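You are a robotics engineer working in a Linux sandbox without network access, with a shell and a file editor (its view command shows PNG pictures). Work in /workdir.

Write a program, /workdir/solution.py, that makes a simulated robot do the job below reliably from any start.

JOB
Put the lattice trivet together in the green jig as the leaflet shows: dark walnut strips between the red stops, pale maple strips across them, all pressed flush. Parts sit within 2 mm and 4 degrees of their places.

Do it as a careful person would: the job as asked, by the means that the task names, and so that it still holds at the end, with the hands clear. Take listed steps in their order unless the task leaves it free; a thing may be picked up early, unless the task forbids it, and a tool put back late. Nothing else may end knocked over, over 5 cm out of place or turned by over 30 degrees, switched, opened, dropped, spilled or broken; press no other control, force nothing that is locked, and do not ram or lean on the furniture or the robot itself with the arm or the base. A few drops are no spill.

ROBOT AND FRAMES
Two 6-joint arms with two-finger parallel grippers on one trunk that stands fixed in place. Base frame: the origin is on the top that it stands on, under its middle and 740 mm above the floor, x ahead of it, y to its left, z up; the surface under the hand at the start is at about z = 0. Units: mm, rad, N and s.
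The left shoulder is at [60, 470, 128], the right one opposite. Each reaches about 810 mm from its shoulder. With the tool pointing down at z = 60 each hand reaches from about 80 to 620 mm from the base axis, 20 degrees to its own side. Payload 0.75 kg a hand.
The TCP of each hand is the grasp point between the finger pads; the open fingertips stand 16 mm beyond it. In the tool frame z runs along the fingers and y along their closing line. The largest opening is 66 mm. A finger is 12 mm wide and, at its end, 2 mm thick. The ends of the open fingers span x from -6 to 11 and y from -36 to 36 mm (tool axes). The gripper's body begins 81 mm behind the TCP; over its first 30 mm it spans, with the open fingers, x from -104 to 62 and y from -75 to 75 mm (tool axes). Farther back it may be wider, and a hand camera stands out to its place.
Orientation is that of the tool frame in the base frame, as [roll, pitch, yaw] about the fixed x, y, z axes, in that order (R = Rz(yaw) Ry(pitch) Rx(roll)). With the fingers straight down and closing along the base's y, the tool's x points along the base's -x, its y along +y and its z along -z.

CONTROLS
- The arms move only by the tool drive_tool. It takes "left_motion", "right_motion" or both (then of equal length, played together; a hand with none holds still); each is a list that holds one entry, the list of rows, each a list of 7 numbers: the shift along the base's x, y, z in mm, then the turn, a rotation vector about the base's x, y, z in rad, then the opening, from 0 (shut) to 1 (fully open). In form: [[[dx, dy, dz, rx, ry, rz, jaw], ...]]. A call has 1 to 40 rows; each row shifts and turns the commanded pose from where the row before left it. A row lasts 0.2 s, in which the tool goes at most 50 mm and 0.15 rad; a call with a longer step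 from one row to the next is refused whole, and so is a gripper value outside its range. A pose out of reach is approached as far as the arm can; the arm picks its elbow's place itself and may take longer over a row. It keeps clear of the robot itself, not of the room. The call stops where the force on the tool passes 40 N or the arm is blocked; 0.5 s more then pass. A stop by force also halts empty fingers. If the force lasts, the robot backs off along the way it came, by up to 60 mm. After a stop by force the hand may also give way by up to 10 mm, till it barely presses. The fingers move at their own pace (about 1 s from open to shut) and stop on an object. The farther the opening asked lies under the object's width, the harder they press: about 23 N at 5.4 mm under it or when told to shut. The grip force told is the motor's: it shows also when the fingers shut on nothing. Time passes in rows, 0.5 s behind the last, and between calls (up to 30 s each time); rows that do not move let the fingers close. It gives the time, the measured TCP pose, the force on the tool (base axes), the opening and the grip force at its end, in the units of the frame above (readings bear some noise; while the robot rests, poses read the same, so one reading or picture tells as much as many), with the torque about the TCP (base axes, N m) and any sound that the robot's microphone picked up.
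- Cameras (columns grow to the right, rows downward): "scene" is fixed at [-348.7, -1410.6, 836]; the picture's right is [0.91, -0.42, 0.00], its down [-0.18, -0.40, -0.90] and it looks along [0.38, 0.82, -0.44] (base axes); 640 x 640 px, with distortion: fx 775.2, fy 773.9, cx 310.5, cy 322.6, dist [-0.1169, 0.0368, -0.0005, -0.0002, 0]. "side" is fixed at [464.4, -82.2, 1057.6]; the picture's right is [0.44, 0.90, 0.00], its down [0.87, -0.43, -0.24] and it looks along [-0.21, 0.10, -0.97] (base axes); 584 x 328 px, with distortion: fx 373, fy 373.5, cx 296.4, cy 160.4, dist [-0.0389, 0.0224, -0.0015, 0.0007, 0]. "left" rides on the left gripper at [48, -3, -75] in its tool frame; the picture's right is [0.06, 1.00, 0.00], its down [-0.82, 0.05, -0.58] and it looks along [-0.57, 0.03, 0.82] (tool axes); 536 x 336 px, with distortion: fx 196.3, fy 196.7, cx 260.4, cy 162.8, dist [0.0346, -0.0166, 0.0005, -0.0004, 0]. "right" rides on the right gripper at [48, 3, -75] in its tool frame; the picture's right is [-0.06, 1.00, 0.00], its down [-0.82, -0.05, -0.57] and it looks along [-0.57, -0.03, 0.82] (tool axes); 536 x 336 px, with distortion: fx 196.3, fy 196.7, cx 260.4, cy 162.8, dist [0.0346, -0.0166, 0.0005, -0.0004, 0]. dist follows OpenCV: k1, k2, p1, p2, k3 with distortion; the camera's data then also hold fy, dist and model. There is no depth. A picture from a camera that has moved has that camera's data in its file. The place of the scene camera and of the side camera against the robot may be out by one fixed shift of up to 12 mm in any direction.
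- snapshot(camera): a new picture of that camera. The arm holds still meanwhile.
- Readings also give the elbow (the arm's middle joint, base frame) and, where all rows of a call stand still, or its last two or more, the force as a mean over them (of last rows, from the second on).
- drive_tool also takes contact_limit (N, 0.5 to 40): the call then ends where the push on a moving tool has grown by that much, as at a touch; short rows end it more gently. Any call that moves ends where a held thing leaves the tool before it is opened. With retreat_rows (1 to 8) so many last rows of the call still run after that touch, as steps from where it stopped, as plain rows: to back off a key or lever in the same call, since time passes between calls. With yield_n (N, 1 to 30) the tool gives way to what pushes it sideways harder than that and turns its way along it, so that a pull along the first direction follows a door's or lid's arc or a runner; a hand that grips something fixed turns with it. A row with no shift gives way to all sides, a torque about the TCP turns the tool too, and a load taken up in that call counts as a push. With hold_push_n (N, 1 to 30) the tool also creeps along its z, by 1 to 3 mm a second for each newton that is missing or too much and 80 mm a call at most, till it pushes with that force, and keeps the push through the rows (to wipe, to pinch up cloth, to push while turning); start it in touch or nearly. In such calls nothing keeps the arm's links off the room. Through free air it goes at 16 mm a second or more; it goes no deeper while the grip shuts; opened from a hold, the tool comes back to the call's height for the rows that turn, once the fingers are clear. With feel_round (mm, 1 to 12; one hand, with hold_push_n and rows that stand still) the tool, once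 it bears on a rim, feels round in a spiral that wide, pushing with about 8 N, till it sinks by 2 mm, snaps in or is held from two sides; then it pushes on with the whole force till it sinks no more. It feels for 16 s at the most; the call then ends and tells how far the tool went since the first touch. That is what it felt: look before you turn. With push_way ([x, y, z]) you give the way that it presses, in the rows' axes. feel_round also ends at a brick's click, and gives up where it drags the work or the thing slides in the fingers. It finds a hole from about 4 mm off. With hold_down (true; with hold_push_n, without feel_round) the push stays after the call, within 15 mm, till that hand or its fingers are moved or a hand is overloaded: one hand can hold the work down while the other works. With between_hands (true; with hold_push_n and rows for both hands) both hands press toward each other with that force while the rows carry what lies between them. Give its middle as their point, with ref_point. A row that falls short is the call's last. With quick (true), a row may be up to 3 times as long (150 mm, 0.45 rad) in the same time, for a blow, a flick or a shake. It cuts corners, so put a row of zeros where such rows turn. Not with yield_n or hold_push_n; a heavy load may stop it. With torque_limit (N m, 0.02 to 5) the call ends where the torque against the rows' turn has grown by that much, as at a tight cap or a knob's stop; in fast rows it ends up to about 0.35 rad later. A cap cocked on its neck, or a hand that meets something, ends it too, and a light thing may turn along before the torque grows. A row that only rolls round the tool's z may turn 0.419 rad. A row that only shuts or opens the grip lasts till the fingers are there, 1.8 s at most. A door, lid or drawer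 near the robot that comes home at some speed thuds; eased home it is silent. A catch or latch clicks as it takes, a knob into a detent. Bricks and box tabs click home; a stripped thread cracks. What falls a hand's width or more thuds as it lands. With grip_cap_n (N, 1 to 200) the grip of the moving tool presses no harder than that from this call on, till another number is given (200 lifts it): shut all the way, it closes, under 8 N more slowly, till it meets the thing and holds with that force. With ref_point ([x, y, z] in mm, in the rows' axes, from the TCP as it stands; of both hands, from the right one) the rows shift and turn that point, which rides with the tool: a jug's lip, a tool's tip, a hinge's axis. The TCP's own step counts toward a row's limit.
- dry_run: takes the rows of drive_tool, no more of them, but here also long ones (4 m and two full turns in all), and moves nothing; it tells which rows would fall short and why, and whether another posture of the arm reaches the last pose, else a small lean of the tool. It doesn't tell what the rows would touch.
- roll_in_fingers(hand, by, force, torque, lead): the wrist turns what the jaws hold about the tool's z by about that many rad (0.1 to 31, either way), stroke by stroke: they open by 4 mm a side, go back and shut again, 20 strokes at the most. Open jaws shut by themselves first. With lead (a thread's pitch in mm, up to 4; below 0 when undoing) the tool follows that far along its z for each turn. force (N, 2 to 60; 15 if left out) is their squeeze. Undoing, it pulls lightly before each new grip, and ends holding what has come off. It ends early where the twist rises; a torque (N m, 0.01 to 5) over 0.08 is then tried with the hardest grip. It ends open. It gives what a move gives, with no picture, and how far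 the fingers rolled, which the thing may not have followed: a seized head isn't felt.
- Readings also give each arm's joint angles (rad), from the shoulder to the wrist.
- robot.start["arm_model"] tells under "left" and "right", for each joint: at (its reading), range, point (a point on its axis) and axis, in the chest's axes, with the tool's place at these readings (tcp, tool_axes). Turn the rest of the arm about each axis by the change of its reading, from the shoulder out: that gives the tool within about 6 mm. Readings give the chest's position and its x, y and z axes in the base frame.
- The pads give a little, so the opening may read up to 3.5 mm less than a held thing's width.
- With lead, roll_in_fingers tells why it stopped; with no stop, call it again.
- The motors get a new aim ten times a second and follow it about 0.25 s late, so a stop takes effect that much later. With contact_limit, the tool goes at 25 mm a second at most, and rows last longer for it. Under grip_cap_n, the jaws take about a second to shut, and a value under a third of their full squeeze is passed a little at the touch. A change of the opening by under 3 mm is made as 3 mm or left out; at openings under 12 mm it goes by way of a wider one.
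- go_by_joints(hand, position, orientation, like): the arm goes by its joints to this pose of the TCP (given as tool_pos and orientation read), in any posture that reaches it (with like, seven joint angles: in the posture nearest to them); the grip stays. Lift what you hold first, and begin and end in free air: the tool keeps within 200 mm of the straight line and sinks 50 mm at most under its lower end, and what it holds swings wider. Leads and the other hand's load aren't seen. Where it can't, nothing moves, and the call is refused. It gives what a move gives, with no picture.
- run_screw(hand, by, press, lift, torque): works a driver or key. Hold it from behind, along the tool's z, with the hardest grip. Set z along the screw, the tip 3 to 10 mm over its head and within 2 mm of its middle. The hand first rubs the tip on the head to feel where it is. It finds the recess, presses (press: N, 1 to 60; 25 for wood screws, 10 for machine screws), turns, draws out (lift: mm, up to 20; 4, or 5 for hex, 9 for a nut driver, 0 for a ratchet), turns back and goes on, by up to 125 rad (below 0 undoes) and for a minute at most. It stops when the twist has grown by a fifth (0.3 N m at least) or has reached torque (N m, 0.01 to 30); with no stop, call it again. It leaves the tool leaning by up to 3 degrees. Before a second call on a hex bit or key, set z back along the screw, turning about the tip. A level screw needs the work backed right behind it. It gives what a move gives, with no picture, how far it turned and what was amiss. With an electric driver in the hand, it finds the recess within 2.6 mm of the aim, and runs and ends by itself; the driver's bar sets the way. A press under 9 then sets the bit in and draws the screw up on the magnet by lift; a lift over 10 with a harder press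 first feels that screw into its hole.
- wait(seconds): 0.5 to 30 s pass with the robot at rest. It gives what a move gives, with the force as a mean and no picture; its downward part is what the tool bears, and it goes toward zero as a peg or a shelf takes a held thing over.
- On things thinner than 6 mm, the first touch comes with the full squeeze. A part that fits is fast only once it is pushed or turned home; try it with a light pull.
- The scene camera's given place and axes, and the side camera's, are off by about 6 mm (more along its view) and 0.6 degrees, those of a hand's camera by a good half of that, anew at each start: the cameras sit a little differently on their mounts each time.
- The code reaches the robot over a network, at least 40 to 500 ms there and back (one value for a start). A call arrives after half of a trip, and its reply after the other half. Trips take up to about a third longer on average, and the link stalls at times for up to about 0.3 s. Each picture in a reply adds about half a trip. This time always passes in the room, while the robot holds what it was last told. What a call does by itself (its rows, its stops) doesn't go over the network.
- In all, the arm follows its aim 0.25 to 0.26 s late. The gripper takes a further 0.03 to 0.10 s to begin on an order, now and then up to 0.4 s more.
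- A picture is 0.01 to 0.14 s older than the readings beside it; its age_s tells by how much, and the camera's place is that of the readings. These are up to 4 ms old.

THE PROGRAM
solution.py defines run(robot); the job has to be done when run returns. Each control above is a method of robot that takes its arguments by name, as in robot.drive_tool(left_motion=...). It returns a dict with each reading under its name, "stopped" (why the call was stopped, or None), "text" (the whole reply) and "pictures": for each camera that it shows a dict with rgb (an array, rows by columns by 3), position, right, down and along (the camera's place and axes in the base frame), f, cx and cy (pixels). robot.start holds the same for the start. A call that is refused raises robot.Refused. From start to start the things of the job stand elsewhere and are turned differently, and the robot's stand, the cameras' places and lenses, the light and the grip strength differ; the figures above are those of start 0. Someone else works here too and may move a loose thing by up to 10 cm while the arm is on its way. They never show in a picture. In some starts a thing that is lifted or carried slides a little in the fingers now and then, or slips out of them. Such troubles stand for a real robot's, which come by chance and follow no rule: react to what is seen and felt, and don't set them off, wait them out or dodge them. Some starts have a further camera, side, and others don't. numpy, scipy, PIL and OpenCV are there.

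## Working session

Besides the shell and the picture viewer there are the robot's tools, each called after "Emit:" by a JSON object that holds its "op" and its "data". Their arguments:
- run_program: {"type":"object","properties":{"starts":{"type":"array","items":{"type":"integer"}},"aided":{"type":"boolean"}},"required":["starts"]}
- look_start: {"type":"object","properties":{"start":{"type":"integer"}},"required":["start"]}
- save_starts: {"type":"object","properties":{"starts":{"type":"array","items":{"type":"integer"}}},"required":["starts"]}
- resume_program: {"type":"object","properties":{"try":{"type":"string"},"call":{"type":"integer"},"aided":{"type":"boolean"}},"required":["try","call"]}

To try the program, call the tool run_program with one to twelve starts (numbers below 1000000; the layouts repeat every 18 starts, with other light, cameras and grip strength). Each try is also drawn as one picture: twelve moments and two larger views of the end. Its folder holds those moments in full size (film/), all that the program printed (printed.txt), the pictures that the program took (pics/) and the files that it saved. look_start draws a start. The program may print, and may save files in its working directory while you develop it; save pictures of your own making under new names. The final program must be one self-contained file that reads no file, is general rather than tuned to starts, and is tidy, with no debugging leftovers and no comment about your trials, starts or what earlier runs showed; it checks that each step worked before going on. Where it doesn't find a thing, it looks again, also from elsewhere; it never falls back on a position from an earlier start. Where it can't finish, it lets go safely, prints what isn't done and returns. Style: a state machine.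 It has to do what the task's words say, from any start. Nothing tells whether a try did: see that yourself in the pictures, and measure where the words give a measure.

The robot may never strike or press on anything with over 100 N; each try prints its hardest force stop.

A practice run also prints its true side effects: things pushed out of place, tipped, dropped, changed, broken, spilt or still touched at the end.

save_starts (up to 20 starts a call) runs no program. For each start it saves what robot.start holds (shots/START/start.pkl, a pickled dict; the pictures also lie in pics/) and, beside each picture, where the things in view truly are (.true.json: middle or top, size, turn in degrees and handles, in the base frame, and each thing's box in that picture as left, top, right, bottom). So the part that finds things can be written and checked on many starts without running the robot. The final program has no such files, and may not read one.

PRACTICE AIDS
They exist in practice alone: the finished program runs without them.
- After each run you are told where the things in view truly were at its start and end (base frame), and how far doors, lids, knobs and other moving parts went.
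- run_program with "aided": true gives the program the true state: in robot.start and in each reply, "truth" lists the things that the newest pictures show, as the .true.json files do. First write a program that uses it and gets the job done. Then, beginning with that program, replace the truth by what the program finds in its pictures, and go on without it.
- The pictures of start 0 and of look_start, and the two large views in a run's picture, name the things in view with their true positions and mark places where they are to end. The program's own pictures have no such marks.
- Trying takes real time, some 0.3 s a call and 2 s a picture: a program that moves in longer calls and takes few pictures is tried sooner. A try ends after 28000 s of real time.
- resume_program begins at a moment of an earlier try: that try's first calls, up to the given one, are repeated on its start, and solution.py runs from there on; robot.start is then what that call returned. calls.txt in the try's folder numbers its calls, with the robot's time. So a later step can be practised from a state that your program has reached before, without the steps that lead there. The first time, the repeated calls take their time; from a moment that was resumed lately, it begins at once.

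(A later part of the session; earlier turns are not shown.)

```bash
cd /workdir/dev; cat p5.py dbg.py build.sh util.py
```

```text
# ---------------------------------------------------------------- planning

CARRY_HEIGHT = 45.0
GRIP_OPENING = 28.0
# Grips as (distance from the strip's middle, lean, cost).  The first of each keeps both
# ends in the camera's view and puts the fingers between two crossing strips.
GRIPS = {LONG: [(63, 0, 0), (63, 10 * DEG, 1), (63, 20 * DEG, 2.5), (63, -12 * DEG, 2), (21, 0, 6)],
         SHORT: [(21, 0, 0), (21, 10 * DEG, 1), (21, 20 * DEG, 2.5), (21, -12 * DEG, 2), (-21, 0, 6)]}
GRIPPER_CORNERS = np.array(box_corners((-104, 70), (-75, 75), (-81,)))


@dataclass
class Move:
    """One arm takes a strip from start to goal; hold is the tool's pose in the strip's frame."""
    cost: float
    arm: Arm
    strip: Strip
    start: np.ndarray
    goal: np.ndarray
    hold: np.ndarray
    slot: Slot = None


def meets_leaflet(jig, tool):
    """Whether the gripper's body comes near the leaflet, which leans back behind the jig."""
    x, y, z = apply(inverse(jig) @ tool, GRIPPER_CORNERS).T
    return bool(((x > PLATE_HALF + 12 + 0.35 * z) & (abs(y) < 250)).any())


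def effort(arm, tool, jig):
    """How awkward a low pose of the tool is for an arm; infinite where it won't do."""
    stretch, twist = arm.stretch(raised(tool, CARRY_HEIGHT)), abs(arm.twist(tool)) / DEG
    out = np.linalg.norm(tool[:2, 3] - arm.shoulder[:2])
    if stretch > REACH or twist > 160 or out < 130 or meets_leaflet(jig, tool):
        return np.inf
    return max(0, stretch - 530) / 12 + max(0, twist - 90) / 25 + max(0, 220 - out) / 20


def moves(arms, strip, goal, jig, slot=None):
    """All ways in which one of the arms can take a strip to a goal."""
    start = level(*strip.pose[:3, 3], heading(strip.pose))
    found = []
    for arm, (along, lean, cost) in itertools.product(arms, GRIPS[strip.length]):
        hold = fingers_at(frame((-along, 0, -1)), lean)
        starts, goals = ([(effort(arm, pose @ hold, jig), pose) for pose in (end, end @ HALF_TURN)]
                         for end in (start, goal))
        for (first, a), (second, b) in itertools.product(starts, goals):
            if first + second < np.inf:
                found.append(Move(cost + first + 1.5 * second, arm, strip, a, b, hold, slot))
    return found


def carry_stages(move, jig):
    """The strip's poses on its way: up, away from the leaflet, across while it turns, and over its goal."""
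    stages = []
    for end in (move.start, move.goal):
        high = end.copy()
        high[2, 3] = CARRY_HEIGHT + HEIGHT / 2
        x = apply(inverse(jig), high[:3, 3])[0]
        excess = x + move.strip.length / 2 - PLATE_HALF + 8
        turns = abs(wrap(heading(move.start) - heading(move.goal))) > 20 * DEG
        back = frame(-excess * jig[:3, 0]) @ high
        stages.append([high, back] if excess > 0 and (turns or end is move.start) else [high])
    return stages[0] + stages[1][::-1]


# ---------------------------------------------------------------- the job

class State(Enum):
    CALIBRATE = auto()
    SURVEY = auto()
    PLAN = auto()
    GRIP = auto()
    CARRY = auto()
    SET_ASIDE = auto()
    SEAT = auto()
    PRESS = auto()
    CHECK = auto()
    INSPECT = auto()
    RECOVER = auto()
    GIVE_UP = auto()
    DONE = auto()


class Job:
    """The state machine.  Each state is a method that returns the next state."""

    def __init__(self, robot):
        self.robot = robot
        self.arms = [Arm(robot, "left"), Arm(robot, "right")]
        self.bench = Bench(self.arms)
        self.active = None
        self.move = None
        self.held = None
        self.views = []
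        self.setbacks = 0

    def run(self):
        state = State.CALIBRATE
        while state is not State.DONE:
            DEBUG.state(self, state)  #DBG
            try:
                state = getattr(self, state.name.lower())()
            except (Stopped, self.robot.Refused) as trouble:
                print(f"{state.name}: {trouble}")
                state = State.RECOVER if state is not State.RECOVER else State.DONE

    # -------- helpers

    def rest_pose(self, arm):
        return fingers_at(level(*(arm.shoulder[:2] + (220, -20 * arm.side)), 170, 0))

    def use(self, arm):
        """Makes room for an arm: the other one goes to its rest."""
        if self.active not in (None, arm):
            self.travel(self.active, self.rest_pose(self.active))
        self.active = arm

    def travel(self, arm, goal):
        """Takes an empty hand to a pose, keeping above everything on the bench."""
        start = arm.pose
        stages = [arm.within_reach(raised(pose, 85 - pose[2, 3])) for pose in (start, goal) if pose[2, 3] < 80]
        if start[2, 3] < 60:
            stages.insert(0, raised(start, 65 - start[2, 3]))
        arm.go(*stages, goal, speed=42)

    def view_pose(self, arm, point, height, yaw, lean):
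        """A pose of the tool whose camera has a point on the bench in view between the fingers."""
        back = (0.65 + 1.4 * lean) * (height + 15) * 0.7
        return arm.within_reach(fingers_at(level(*point[:2], height, yaw) @ frame((-back, 0, 0)), lean))

    def watch(self):
        """Looks at the held strip and the jig; returns the strip where it is now, or None."""
        arm, bench = self.move.arm, self.bench
        picture, camera = bench.look(arm, self.held)
        pose = arm.pose @ self.held.pose
        strip = refit(picture, camera, self.held.at(pose, spread(pose, (3, 0.7, 2), (1, 2.5, 1))),
                      bench.fixed() + bench.loose)
        DEBUG.show(picture, camera, [strip], "held")  #DBG
        if strip.support < 0.55:
            return None
        self.held = strip.at(inverse(arm.pose) @ strip.pose)
        return strip

    def bring(self, pose, speed=8.0, free=True):
        """Takes the held strip to a pose."""
        self.move.arm.go(pose @ inverse(self.held.pose), speed=speed, free=free)

    def let_go(self):
        arm = self.move.arm
        arm.push(0, 0)
        arm.set_opening(GRIP_OPENING)
        self.held = None
        arm.go(raised(arm.pose, 40), speed=12)

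    def open_slots(self):
        """The empty slots of the first step that isn't finished."""
        for step in STEPS:
            slots = [slot for slot in step if slot not in self.bench.filled]
            if slots:
                return slots
        return []

    def setback(self, text, state):
        print(text)
        self.setbacks += 1
        return state if self.setbacks < 6 else State.GIVE_UP

    # -------- states

    def calibrate(self):
        """Finds each camera's mount and the jig, and from views of the jig the joints' offsets."""
        bench = self.bench
        for arm in self.arms:
            picture = Picture(self.robot.start["pictures"][arm.hand])
            arm.mount = find_mount(picture, arm.read_mount, arm.width)
            picture.hide_fingers(arm.mount, arm.width)
            bench.sight_jig(arm, picture)
        for arm in self.arms:
            arm.jump(self.rest_pose(arm))
        for arm in self.arms[::-1]:
            self.use(arm)
            for yaw, height, lean in ((45, 150, -10), (90, 90, 0), (0, 70, 0), (50, 70, 10)):
                yaw = -arm.side * yaw * DEG
                middle = bench.jig[:3, 3] + (-20, 20 * arm.side, 0)
                self.travel(arm, self.view_pose(arm, middle, height, yaw, lean * DEG))
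                picture = arm.picture()
                seen = bench.sight_jig(arm, picture)
                DEBUG.note("calib", arm.hand, seen, arm.offsets / DEG, bench.jig[:3, 3], heading(bench.jig) / DEG)  #DBG
            for x, y in ((0, 230), (0, 380)):
                self.survey_at(arm, apply(bench.jig, (x, y * arm.side, 0)))
        return State.PLAN

    def survey_at(self, arm, point):
        self.use(arm)
        arm.set_opening(FULL_OPENING)
        self.travel(arm, self.view_pose(arm, point, 215, 0, -15 * DEG))
        picture, camera = self.bench.look(arm)
        for wood in (WALNUT, MAPLE):
            self.bench.spot(picture, camera, wood, point, 280)

    def survey(self):
        """Looks at the next place where a missing strip may lie."""
        if not self.views:
            if self.setback("A strip is missing; searching the bench.", State.SURVEY) is State.GIVE_UP:
                return State.GIVE_UP
            side = 1 if self.open_slots()[0].wood == WALNUT else -1
            self.views = [(x, y * side) for x, y in ((-70, 200), (-70, 300), (30, 300), (-70, 420), (30, 480), (-200, 0))]
        point = apply(self.bench.jig, (*self.views.pop(0), 0))
        self.survey_at(min(self.arms, key=lambda arm: np.linalg.norm(arm.shoulder - point)), point)
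        return State.PLAN

    def plan(self):
        """Chooses a strip, a slot and an arm, or else a place where the other arm can take over."""
        bench, slots = self.bench, self.open_slots()
        if not slots:
            return State.INSPECT
        strips = [s for s in bench.loose if (s.wood, s.length) == (slots[0].wood, slots[0].length)]
        direct = [move for strip, slot in itertools.product(strips, slots)
                  for move in moves(self.arms, strip, slot.strip(bench.jig).pose, bench.jig, slot)]
        options = direct
        if min((move.cost for move in direct), default=np.inf) > 7:
            options = direct + self.relays(strips, slots)
        for move in sorted(options, key=lambda move: move.cost + (move.arm is not self.active))[:12]:
            self.use(move.arm)
            tools = [pose @ move.hold for pose in (raised(move.start, CARRY_HEIGHT), move.start,
                                                   *carry_stages(move, bench.jig), move.goal)]
            if move.arm.can_follow(move.arm.route(tools, 60, inverse(move.hold))):
                self.move, self.views = move, []
                DEBUG.note("move", move.arm.hand, move.cost, str(move.slot), move.start[:3, 3], heading(move.start) / DEG, move.goal[:3, 3], heading(move.goal) / DEG, move.hold[:3, 3])  #DBG
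                return State.GRIP
        return State.SURVEY

    def relays(self, strips, slots):
        """Moves to a free place on the bench from which the strip can go straight into the jig."""
        bench, found = self.bench, []
        for strip in strips:
            places = [(x, y, 90) for x in (-160, -200) for y in (-60, 0, 60)]
            places += [(x, y, 0) for x in (-60, 0) for y in (-160, 160)]
            for x, y, yaw in places:
                parked = strip.at(bench.jig @ level(x, y, HEIGHT / 2 - PLATE_TOP, yaw * DEG))
                if any(other is not strip and other.distance(parked.line()).min() < 42 for other in bench.loose):
                    continue
                onward = min((move.cost for slot in slots for move in
                              moves(self.arms, parked, slot.strip(bench.jig).pose, bench.jig)), default=np.inf)
                if onward < np.inf:
                    for move in moves(self.arms, strip, parked.pose, bench.jig):
                        move.cost += onward + 7
                        found.append(move)
        return found

    def grip(self):
        """Looks at the strip from above and from close by, and takes it if it is still there."""
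        move, bench = self.move, self.bench
        arm, strip = move.arm, move.strip.at(move.start)
        bench.loose.remove(move.strip)
        arm.set_opening(FULL_OPENING)
        self.travel(arm, arm.within_reach(raised(strip.pose @ move.hold, 75)))
        for doubt in (5, 2.5, 2, 2):
            picture, camera = bench.look(arm)
            fitted = refit(picture, camera, strip.at(strip.pose, spread(strip.pose, (doubt, doubt, 2.5), (0.5, 0.8, 2))),
                           bench.fixed() + bench.loose)
            DEBUG.show(picture, camera, [fitted], "grip")  #DBG
            if not fitted.is_clear():
                bench.spot(picture, camera, strip.wood, strip.pose[:3, 3], 200)
                return self.setback("The strip is no longer where it was.", State.PLAN)
            strip = strip.at(level(*fitted.pose[:3, 3], heading(fitted.pose)))
            tool = strip.pose @ move.hold
            off = gap(tool, arm.pose)
            DEBUG.note("grip", fitted.pose[:3, 3], off * [1, 1, 1, 57, 57, 57])  #DBG
            if np.hypot(*off[:2]) < 4 and off[2] > -35:
                break
            arm.set_opening(GRIP_OPENING)
            arm.go(raised(tool, 22), speed=20)
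        arm.go(tool, speed=8)
        arm.set_opening(0)
        DEBUG.note("width", arm.width, gap(tool, arm.pose) * [1, 1, 1, 57, 57, 57])  #DBG
        if not WIDTH - 4 < arm.width < WIDTH + 2:
            self.let_go()
            bench.loose.append(strip)
            return self.setback("The fingers did not close on the strip.", State.PLAN)
        self.held = strip.at(inverse(move.hold))
        move.start = strip.pose
        return State.CARRY

    def carry(self):
        move = self.move
        arm, stages = move.arm, carry_stages(move, self.bench.jig)
        self.bring(stages[0], speed=15)
        if self.watch() is None:
            return self.setback("The strip is not in the hand.", State.RECOVER)
        tools = [pose @ inverse(self.held.pose) for pose in stages[1:]]
        arm.follow(arm.route(tools, 28, self.held.pose))
        return State.SEAT if move.slot else State.SET_ASIDE

    def set_aside(self):
        """Puts the strip down on the bench for the other arm."""
        goal = self.move.goal
        self.bring(raised(goal, 12), speed=15)
        if self.watch() is None:
            return self.setback("The strip is not in the hand.", State.RECOVER)
        self.bring(raised(goal, -2), speed=5, free=False)
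        self.bench.loose.append(self.held.at(goal))
        self.let_go()
        return State.PLAN

    def seat(self):
        """Lines the strip up over its slot by sight, lowers it, and looks whether it has gone in."""
        move = self.move
        arm, goal = move.arm, move.goal
        hover = 9 if move.slot.wood == WALNUT else 23
        self.bring(raised(goal, hover + 4), speed=15)
        for attempt in range(5):
            for _ in range(7):
                strip = self.watch()
                if strip is None:
                    return self.setback("The strip is not in the hand.", State.RECOVER)
                miss = strip.miss(raised(goal, hover))
                DEBUG.note("hover", miss.ravel())  #DBG
                if (abs(miss) < (0.9, 0.9, 5)).all():
                    break
                self.bring(raised(goal, hover))
            self.bring(raised(goal, -2), speed=5, free=False)
            strip = self.watch()
            miss = strip.miss(goal)
            DEBUG.note("down", miss.ravel(), "F", arm.force)  #DBG
            if move.slot.wood == MAPLE:
                for force in (3, 6, 10, 15, 20):
                    arm.push(force / 2, force, force, force)
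                    strip = self.watch()
                    miss = strip.miss(goal)
                    DEBUG.note("push", force, miss.ravel(), "F", arm.force)  #DBG
                    if miss[0, 2] < 1.2:
                        break
            if miss[0, 2] < 1.8 and miss[1, 2] < (1.8 if move.slot.wood == WALNUT else 9):
                self.let_go()
                return State.CHECK
            self.bring(raised(goal, hover))
        return State.GIVE_UP

    def check(self):
        move, bench = self.move, self.bench
        picture, camera = bench.look(move.arm, None)
        strip = refit(picture, camera, move.strip.at(move.goal, spread(move.goal, (2, 2, 3), (2, 2, 1))), bench.fixed())
        DEBUG.show(picture, camera, [strip], "check")  #DBG
        DEBUG.note("check", strip.miss(move.goal).ravel())  #DBG
        bench.filled.append(move.slot)
        self.setbacks = 0
        return State.PLAN

    def inspect(self):
        self.travel(self.active, self.rest_pose(self.active))
        return State.DONE

    def recover(self):
        return State.GIVE_UP

    def give_up(self):
        return State.DONE


def run(robot):
    Job(robot).run()


class DEBUG:
    n = 0
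    robot = None
    reply = None
    np.set_printoptions(precision=1, suppress=True, linewidth=220)

    def state(job, state):
        if DEBUG.robot is None:
            DEBUG.robot = job.robot
            for name in ("drive_tool", "snapshot"):
                def wrapped(_f=getattr(job.robot, name), _n=name, **k):
                    r = _f(**k); DEBUG.calls += 1
                    if _n == "snapshot": DEBUG.reply = r; DEBUG.n += 1
                    else:
                        DEBUG.time = r["time"]
                        for line in r["text"].split("\n"):
                            if "sound" in line or "heard" in line: print("      SOUND", line)
                    return r
                setattr(job.robot, name, wrapped)
        print(f"== {state.name} t={DEBUG.time} pic={DEBUG.n}")
    time = 0
    calls = 0

    def note(*a):
        print("  ", *[round(float(x), 1) if isinstance(x, (float, np.floating)) else x for x in a])

    def look(bench, arm, picture, camera, bodies, blockers):
        import pickle, copy
        DEBUG.bodies = bodies
        print("      look", DEBUG.n, arm.hand, "jig", bodies[0].shown, round(bodies[0].support, 2), "err", arm.error * [1, 1, 1, 57, 57, 57])

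    def show(picture, camera, strips, tag):
        import pickle, os
        truth = (DEBUG.reply or {}).get("truth") or []
        for s in strips:
            t = min((t for t in truth if "strip" in t["name"]), key=lambda t: np.linalg.norm(t["centre"] - s.pose[:3, 3]), default=None)
            print("      ", tag, WOOD_NAMES[s.wood], s.length, s.pose[:3, 3], round(heading(s.pose) / DEG, 1), "sup", round(s.support, 2), s.shown, [int(e) for e in s.ends],
                  "" if t is None else f"truth {t['size'][0]} {t['centre']} {t['yaw']} tilt {t.get('tilt')} {t.get('foot_top_z')}")
        im = cv2.resize(picture.rgb[:, :, ::-1].astype(np.uint8), None, fx=2, fy=2, interpolation=cv2.INTER_CUBIC)
        allb = [*DEBUG.bodies, *strips]
        for b in allb:
            i, px, n, w = visible_edges(picture, camera, b, allb)
            if not len(i): continue
            t, f = picture.find_edges(px, n, b.shape.kind[i], 2.5); ok = f & (np.linalg.norm(t - px, axis=1) < 1.3)
            for p, o in zip(px, ok): cv2.circle(im, tuple(np.rint((p + .5) * 2 - .5).astype(int)), 1, ((255, 80, 0) if b not in strips else (0, 255, 0)) if o else (0, 0, 255), -1)
        im = np.ascontiguousarray(im[::-1, ::-1]); cv2.putText(im, f"{DEBUG.n} {tag}", (10, 30), 0, 1, (0, 255, 255), 2)
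        cv2.imwrite(f"v{DEBUG.n:03d}{tag}.jpg", im, [1, 80])
#!/bin/bash
cd /workdir/dev
if [ "$1" = final ]; then cat p1.py p2.py p3.py p4.py p5.py | grep -v '#DBG' > ../solution.py
else cat p1.py p2.py p3.py p4.py p5.py dbg.py > ../solution.py; fi
python -m py_compile ../solution.py && wc -l ../solution.py
import pickle, time, sys, os
_d=os.path.dirname(os.path.abspath(__file__))
for f in ('p1','p2','p3','p4','p5'):
    if os.path.exists(f'{_d}/{f}.py'): exec(compile(open(f'{_d}/{f}.py').read(),f'{_d}/{f}.py','exec'),globals())
np.set_printoptions(precision=2,suppress=True,linewidth=200)
def rpose(r,h): return frame(r[h+'_tool_pos'],Rotation.from_euler('xyz',r[h+'_orientation']).as_matrix())
def draw(pic,cam,bodies,k=2,blockers=()):
    im=cv2.resize(pic.rgb[:,:,::-1].astype(np.uint8),None,fx=k,fy=k,interpolation=cv2.INTER_CUBIC)
    m=cv2.resize(pic.free,None,fx=k,fy=k,interpolation=cv2.INTER_NEAREST)==0; im[m]=im[m]*0.7+np.array([60,0,0])
    for b in bodies:
        i,px,n,w=visible_edges(pic,cam,b,[*bodies,*blockers])
        if not len(i): continue
        t,f=pic.find_edges(px,n,b.shape.kind[i],2.5); ok=f&(np.linalg.norm(t-px,axis=1)<1)
        for p,o in zip(px,ok): cv2.circle(im,tuple(np.rint((p+.5)*k-.5).astype(int)),1 if k>1 else 0,(255,80,0) if o else (0,0,255),-1)
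    return np.ascontiguousarray(im[::-1,::-1])
def sheet(ims,n,name):
    ims=list(ims); ims+=[ims[0]*0]*(-len(ims)%n); cv2.imwrite(name,np.vstack([np.hstack(ims[i:i+n]) for i in range(0,len(ims),n)]))
class DEBUG:
    look=show=staticmethod(lambda *a,**k:None)
```

```bash
cd /workdir/runs/008_start20; ls; tail -60 printed.txt
```

```text
calls.txt
film
film.png
pics
printed.txt
solution.py
v005spot.jpg
v006spot.jpg
v011spot.jpg
v012spot.jpg
v013grip.jpg
v014grip.jpg
v015held.jpg
v016held.jpg
v017held.jpg
v018held.jpg
v019held.jpg
v020held.jpg
v021held.jpg
v022held.jpg
v023held.jpg
   calib left True [-0.   0.5 -0.5 -0.8  0.6  1. ] [272.1 -20.8  12. ] 0.2
   calib left True [-0.   0.5 -0.5 -0.8  0.5  0.9] [272.4 -20.8  12. ] 0.2
      look 11 left jig 694 0.98 err [-1.6 -0.4 -1.3 -0.3 -0.1 -0.1]
       spot walnut 208.0 [276.9 239.3   7.1] -4.7 sup 0.93 197 [1, 1] truth 208.0 [276.0, 240.0, 9.0] -5.0 tilt 0 [0.0, 18.0]
       spot walnut 208.0 [226.8 280.6   6.3] -0.3 sup 0.99 195 [1, 1] truth 208.0 [226.0, 282.0, 9.0] -1.0 tilt 0 [0.0, 18.0]
       spot walnut 124.0 [213.8 196.8   7.3] 1.7 sup 0.92 132 [1, 1] truth 124.0 [212.0, 198.0, 9.0] 1.0 tilt 0 [0.0, 18.0]
      look 12 left jig 357 0.98 err [-0.8 -0.8 -1.6 -0.3  0.2 -0.1]
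       spot walnut 208.0 [226.4 280.9   6.6] -0.4 sup 0.98 195 [1, 1] truth 208.0 [226.0, 282.0, 9.0] -1.0 tilt 0 [0.0, 18.0]
       spot walnut 124.0 [304.4 323.6   7.4] 11.4 sup 0.97 124 [1, 1] truth 124.0 [304.0, 324.0, 9.0] 11.0 tilt 0 [0.0, 18.0]
== PLAN t=61.2 pic=12
   move left 0.0 long walnut strip in row +0 [276.9 239.3   7.1] -4.7 [272.4 -20.8  21. ] -89.8 [-60.    0.   15.5]
== GRIP t=61.2 pic=12
      look 13 left jig 98 1.0 err [0. 0. 0. 0. 0. 0.]
       grip walnut 208.0 [277.8 240.5  10. ] -5.0 sup 0.86 198 [1, 1] truth 208.0 [276.0, 240.0, 9.0] -5.0 tilt 0 [0.0, 18.0]
   grip [277.8 240.5  10. ] [ -0.1  -0.1 -73.8  -0.3   0.1  -0.7]
      look 14 left jig 22 1.0 err [0. 0. 0. 0. 0. 0.]
       grip walnut 208.0 [277.8 239.8  10.4] -5.0 sup 0.87 182 [1, 1] truth 208.0 [276.0, 240.0, 9.0] -5.0 tilt 0 [0.0, 18.0]
   grip [277.8 239.8  10.4] [ -0.4   0.7 -22.6  -0.    0.3  -0.4]
   width 13.2 [-0.1  0.2  1.6  0.3  0.   0.4]
== CARRY t=74.5 pic=14
      look 15 left jig 46 0.95 err [0. 0. 0. 0. 0. 0.]
       held walnut 208.0 [275.  242.9  51.7] -5.4 sup 0.99 159 [1, 1] truth 208.0 [274.0, 243.0, 52.0] -5.0 tilt 0 [42.0, 61.0]
== SEAT t=82.5 pic=15
      look 16 left jig 298 0.96 err [ 0.4  0.6  0.5  0.1 -0.   0.1]
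       held walnut 208.0 [271.5 -22.   35. ] -90.2 sup 0.86 159 [0, 1] truth 208.0 [270.0, -21.0, 36.0] -90.0 tilt 0 [27.0, 45.0]
   hover [ 1.2 -0.3  9.   1.1 -1.5  0.9]
      look 17 left jig 259 0.96 err [ 0.3  0.2  1.   0.  -0.   0.1]
       held walnut 208.0 [270.4 -21.7  30.5] -90.0 sup 0.83 160 [0, 1] truth 208.0 [269.0, -21.0, 28.0] -90.0 tilt 2 [15.0, 41.0]
   hover [ 0.9 -1.6  4.8  0.7 -2.4 -3.9]
      look 18 left jig 247 0.96 err [ 1.   0.7  0.1  0.2 -0.   0. ]
       held walnut 208.0 [272.1 -21.8  28.6] -89.9 sup 0.61 155 [1, 1] truth 208.0 [271.0, -22.0, 26.0] -90.0 tilt 3 [12.0, 40.0]
   hover [ 1.  -0.1  1.1  1.  -0.5 -3.9]
      look 19 left jig 245 0.96 err [-0.2  0.9  0.1  0.3  0.   0.1]
       held walnut 208.0 [272.9 -22.1  28.9] -89.6 sup 0.6 159 [1, 1] truth 208.0 [272.0, -22.0, 27.0] -90.0 tilt 4 [12.0, 43.0]
   hover [ 1.3  0.1 -0.9  1.3  0.9 -1.2]
      look 20 left jig 246 0.96 err [ 0.   0.9  0.2  0.2 -0.   0. ]
       held walnut 208.0 [272.7 -22.3  28.3] -89.7 sup 0.61 158 [1, 1] truth 208.0 [272.0, -22.0, 28.0] -90.0 tilt 4 [12.0, 44.0]
   hover [ 1.5 -0.  -2.9  1.5  0.6 -0.5]
      look 21 left jig 248 0.97 err [ 0.2  0.6  0.   0.2 -0.   0. ]
       held walnut 208.0 [272.  -23.7  27. ] -90.0 sup 0.61 158 [0, 1] truth 208.0 [271.0, -19.0, 26.0] -90.0 tilt 3 [12.0, 41.0]
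   hover [ 2.9 -0.  -0.6  2.9 -0.7 -5.4]
      look 22 left jig 253 0.94 err [ 0.4  0.4  0.8  0.1 -0.1  0. ]
       held walnut 208.0 [272.6 -23.5  30.6] -89.7 sup 0.58 161 [0, 1] truth 208.0 [271.0, -19.0, 29.0] -90.0 tilt 5 [12.0, 47.0]
   hover [ 2.7 -0.   0.3  2.7  0.4  0.9]
      look 23 left jig 243 0.97 err [ 0.2  0.4  0.9  0.2 -0.2  0.1]
       held walnut 208.0 [271.6 -20.8  27.8] -90.0 sup 0.52 154 [0, 1] truth 208.0 [271.0, -20.0, 21.0] -90.0 tilt 3 [12.0, 31.0]
Traceback (most recent call last):
  File "solution.py", line 1214, in run
    Job(robot).run()
    ~~~~~~~~~~~~~~^^
  File "solution.py", line 954, in run
    state = getattr(self, state.name.lower())()
  File "solution.py", line 1176, in seat
    miss = strip.miss(goal)
           ^^^^^^^^^^
AttributeError: 'NoneType' object has no attribute 'miss'
```

View /workdir/runs/008_start20/v016held.jpg

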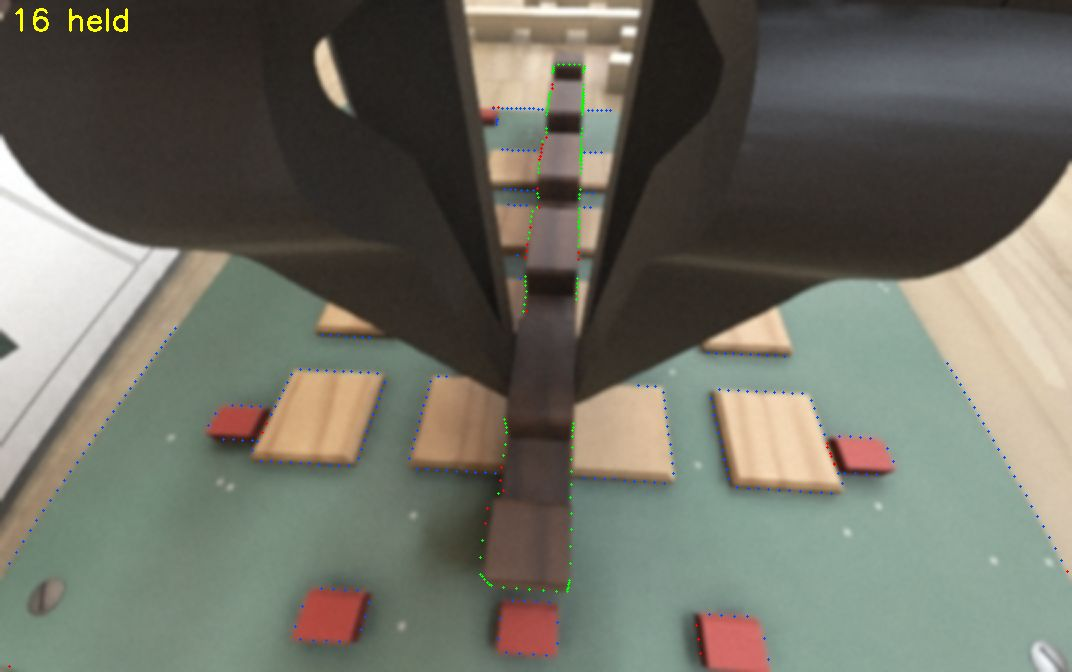

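```bash
cd /workdir/runs/008_start29; tail -32 printed.txt; ls pics | head -5; cd /workdir; python -c "
import cv2,numpy as np,glob
fs=sorted(glob.glob('runs/008_start29/v*held.jpg'))[:3]+sorted(glob.glob('runs/008_start20/v*held.jpg'))[0:5:2]
ims=[cv2.imread(f)[:,380:720] for f in fs]
cv2.imwrite('tmp/a.png',np.hstack(ims))"
```

```text
       spot walnut 208.0 [300.8  91.8   7.1] 6.3 sup 1.0 198 [1, 1] truth 208.0 [298.0, 96.0, 9.0] -173.0 tilt 0 [0.0, 18.0]
       spot walnut 208.0 [366.1 228.8   7.9] -3.2 sup 1.0 194 [1, 1] truth 208.0 [363.0, 234.0, 9.0] 177.0 tilt 0 [0.0, 18.0]
       spot walnut 208.0 [289.7 186.3   7.4] -2.2 sup 1.0 194 [1, 1] truth 208.0 [286.0, 191.0, 9.0] 178.0 tilt 0 [0.0, 18.0]
       spot walnut 124.0 [299.3 141.8   8.2] 4.0 sup 1.0 132 [1, 1] truth 124.0 [296.0, 146.0, 9.0] 4.0 tilt 0 [0.0, 18.0]
      look 12 left jig 305 0.98 err [-2.1  0.6 -2.3  0.4  0.3  0. ]
       spot walnut 208.0 [365.9 229.6   8.7] -3.3 sup 1.0 194 [1, 1] truth 208.0 [363.0, 234.0, 9.0] 177.0 tilt 0 [0.0, 18.0]
       spot walnut 124.0 [393.8 310.5   8.2] 16.7 sup 1.0 120 [1, 1] truth 124.0 [391.0, 315.0, 9.0] 17.0 tilt 0 [0.0, 18.0]
== PLAN t=55.5 pic=12
   move left 1.0 long walnut strip in row -1 [300.8  91.8   7.1] 6.3 [280.6 -74.3  21. ] -90.2 [-62.9   0.   15.8]
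== GRIP t=55.5 pic=12
      look 13 left jig 388 0.99 err [ 0.   0.4  0.3 -0.  -0.1 -0.1]
       grip walnut 208.0 [300.7  92.4   8.4] 6.4 sup 0.91 198 [1, 1] truth 208.0 [298.0, 96.0, 9.0] -173.0 tilt 0 [0.0, 18.0]
   grip [300.7  92.4   8.4] [ -1.6  -1.1 -73.2   0.2   0.2   0.5]
      look 14 left jig 107 0.98 err [0. 0. 0. 0. 0. 0.]
       grip walnut 208.0 [301.1  92.7   8.7] 6.6 sup 0.91 180 [1, 1] truth 208.0 [298.0, 96.0, 9.0] -173.0 tilt 0 [0.0, 18.0]
   grip [301.1  92.7   8.7] [ -1.2   3.  -22.6   0.3   0.1  -0.1]
   width 12.9 [ 0.6 -0.7 -0.  -0.3 -0.1 -0.4]
== CARRY t=68.0 pic=14
      look 15 left jig 160 0.99 err [ 0.8  0.8  0.2 -0.2  0.  -0.6]
       held walnut 208.0 [301.   91.5  49.9] 5.2 sup 1.0 154 [1, 1] truth 208.0 [297.0, 96.0, 51.0] -174.0 tilt 1 [41.0, 60.0]
== SEAT t=76.4 pic=15
      look 16 left jig 260 0.92 err [-0.3 -1.3  0.2  0.1  0.3 -0.2]
       held walnut 208.0 [280.1 -74.1  37.6] -89.9 sup 0.82 156 [1, 1] truth 208.0 [279.0, -70.0, 36.0] 90.0 tilt 1 [26.0, 46.0]
   hover [-0.2 -1.   7.3 -0.2  0.1  7.8]
      look 17 left jig 255 0.92 err [-0.5 -0.3 -0.3  0.2  0.4 -0.2]
       held walnut 208.0 [280.8 -73.3  30.4] -90.0 sup 0.56 154 [0, 1] truth 208.0 [280.0, -69.0, 29.0] 90.0 tilt 1 [19.0, 40.0]
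   hover [-1.  -0.1  3.2 -1.1  0.7 -2.3]
      look 18 left jig 247 0.93 err [-0.5 -1.  -0.5  0.2  0.4 -0.2]
       held walnut 208.0 [281.2 -74.1  27.5] -90.5 sup 0.55 154 [0, 1] truth 208.0 [280.0, -69.0, 26.0] 90.0 tilt 1 [16.0, 36.0]
The strip is not in the hand.
== RECOVER t=81.8 pic=18
== GIVE_UP t=81.8 pic=18
000_left.json
000_left.png
000_right.json
000_right.png
000_scene.json
```

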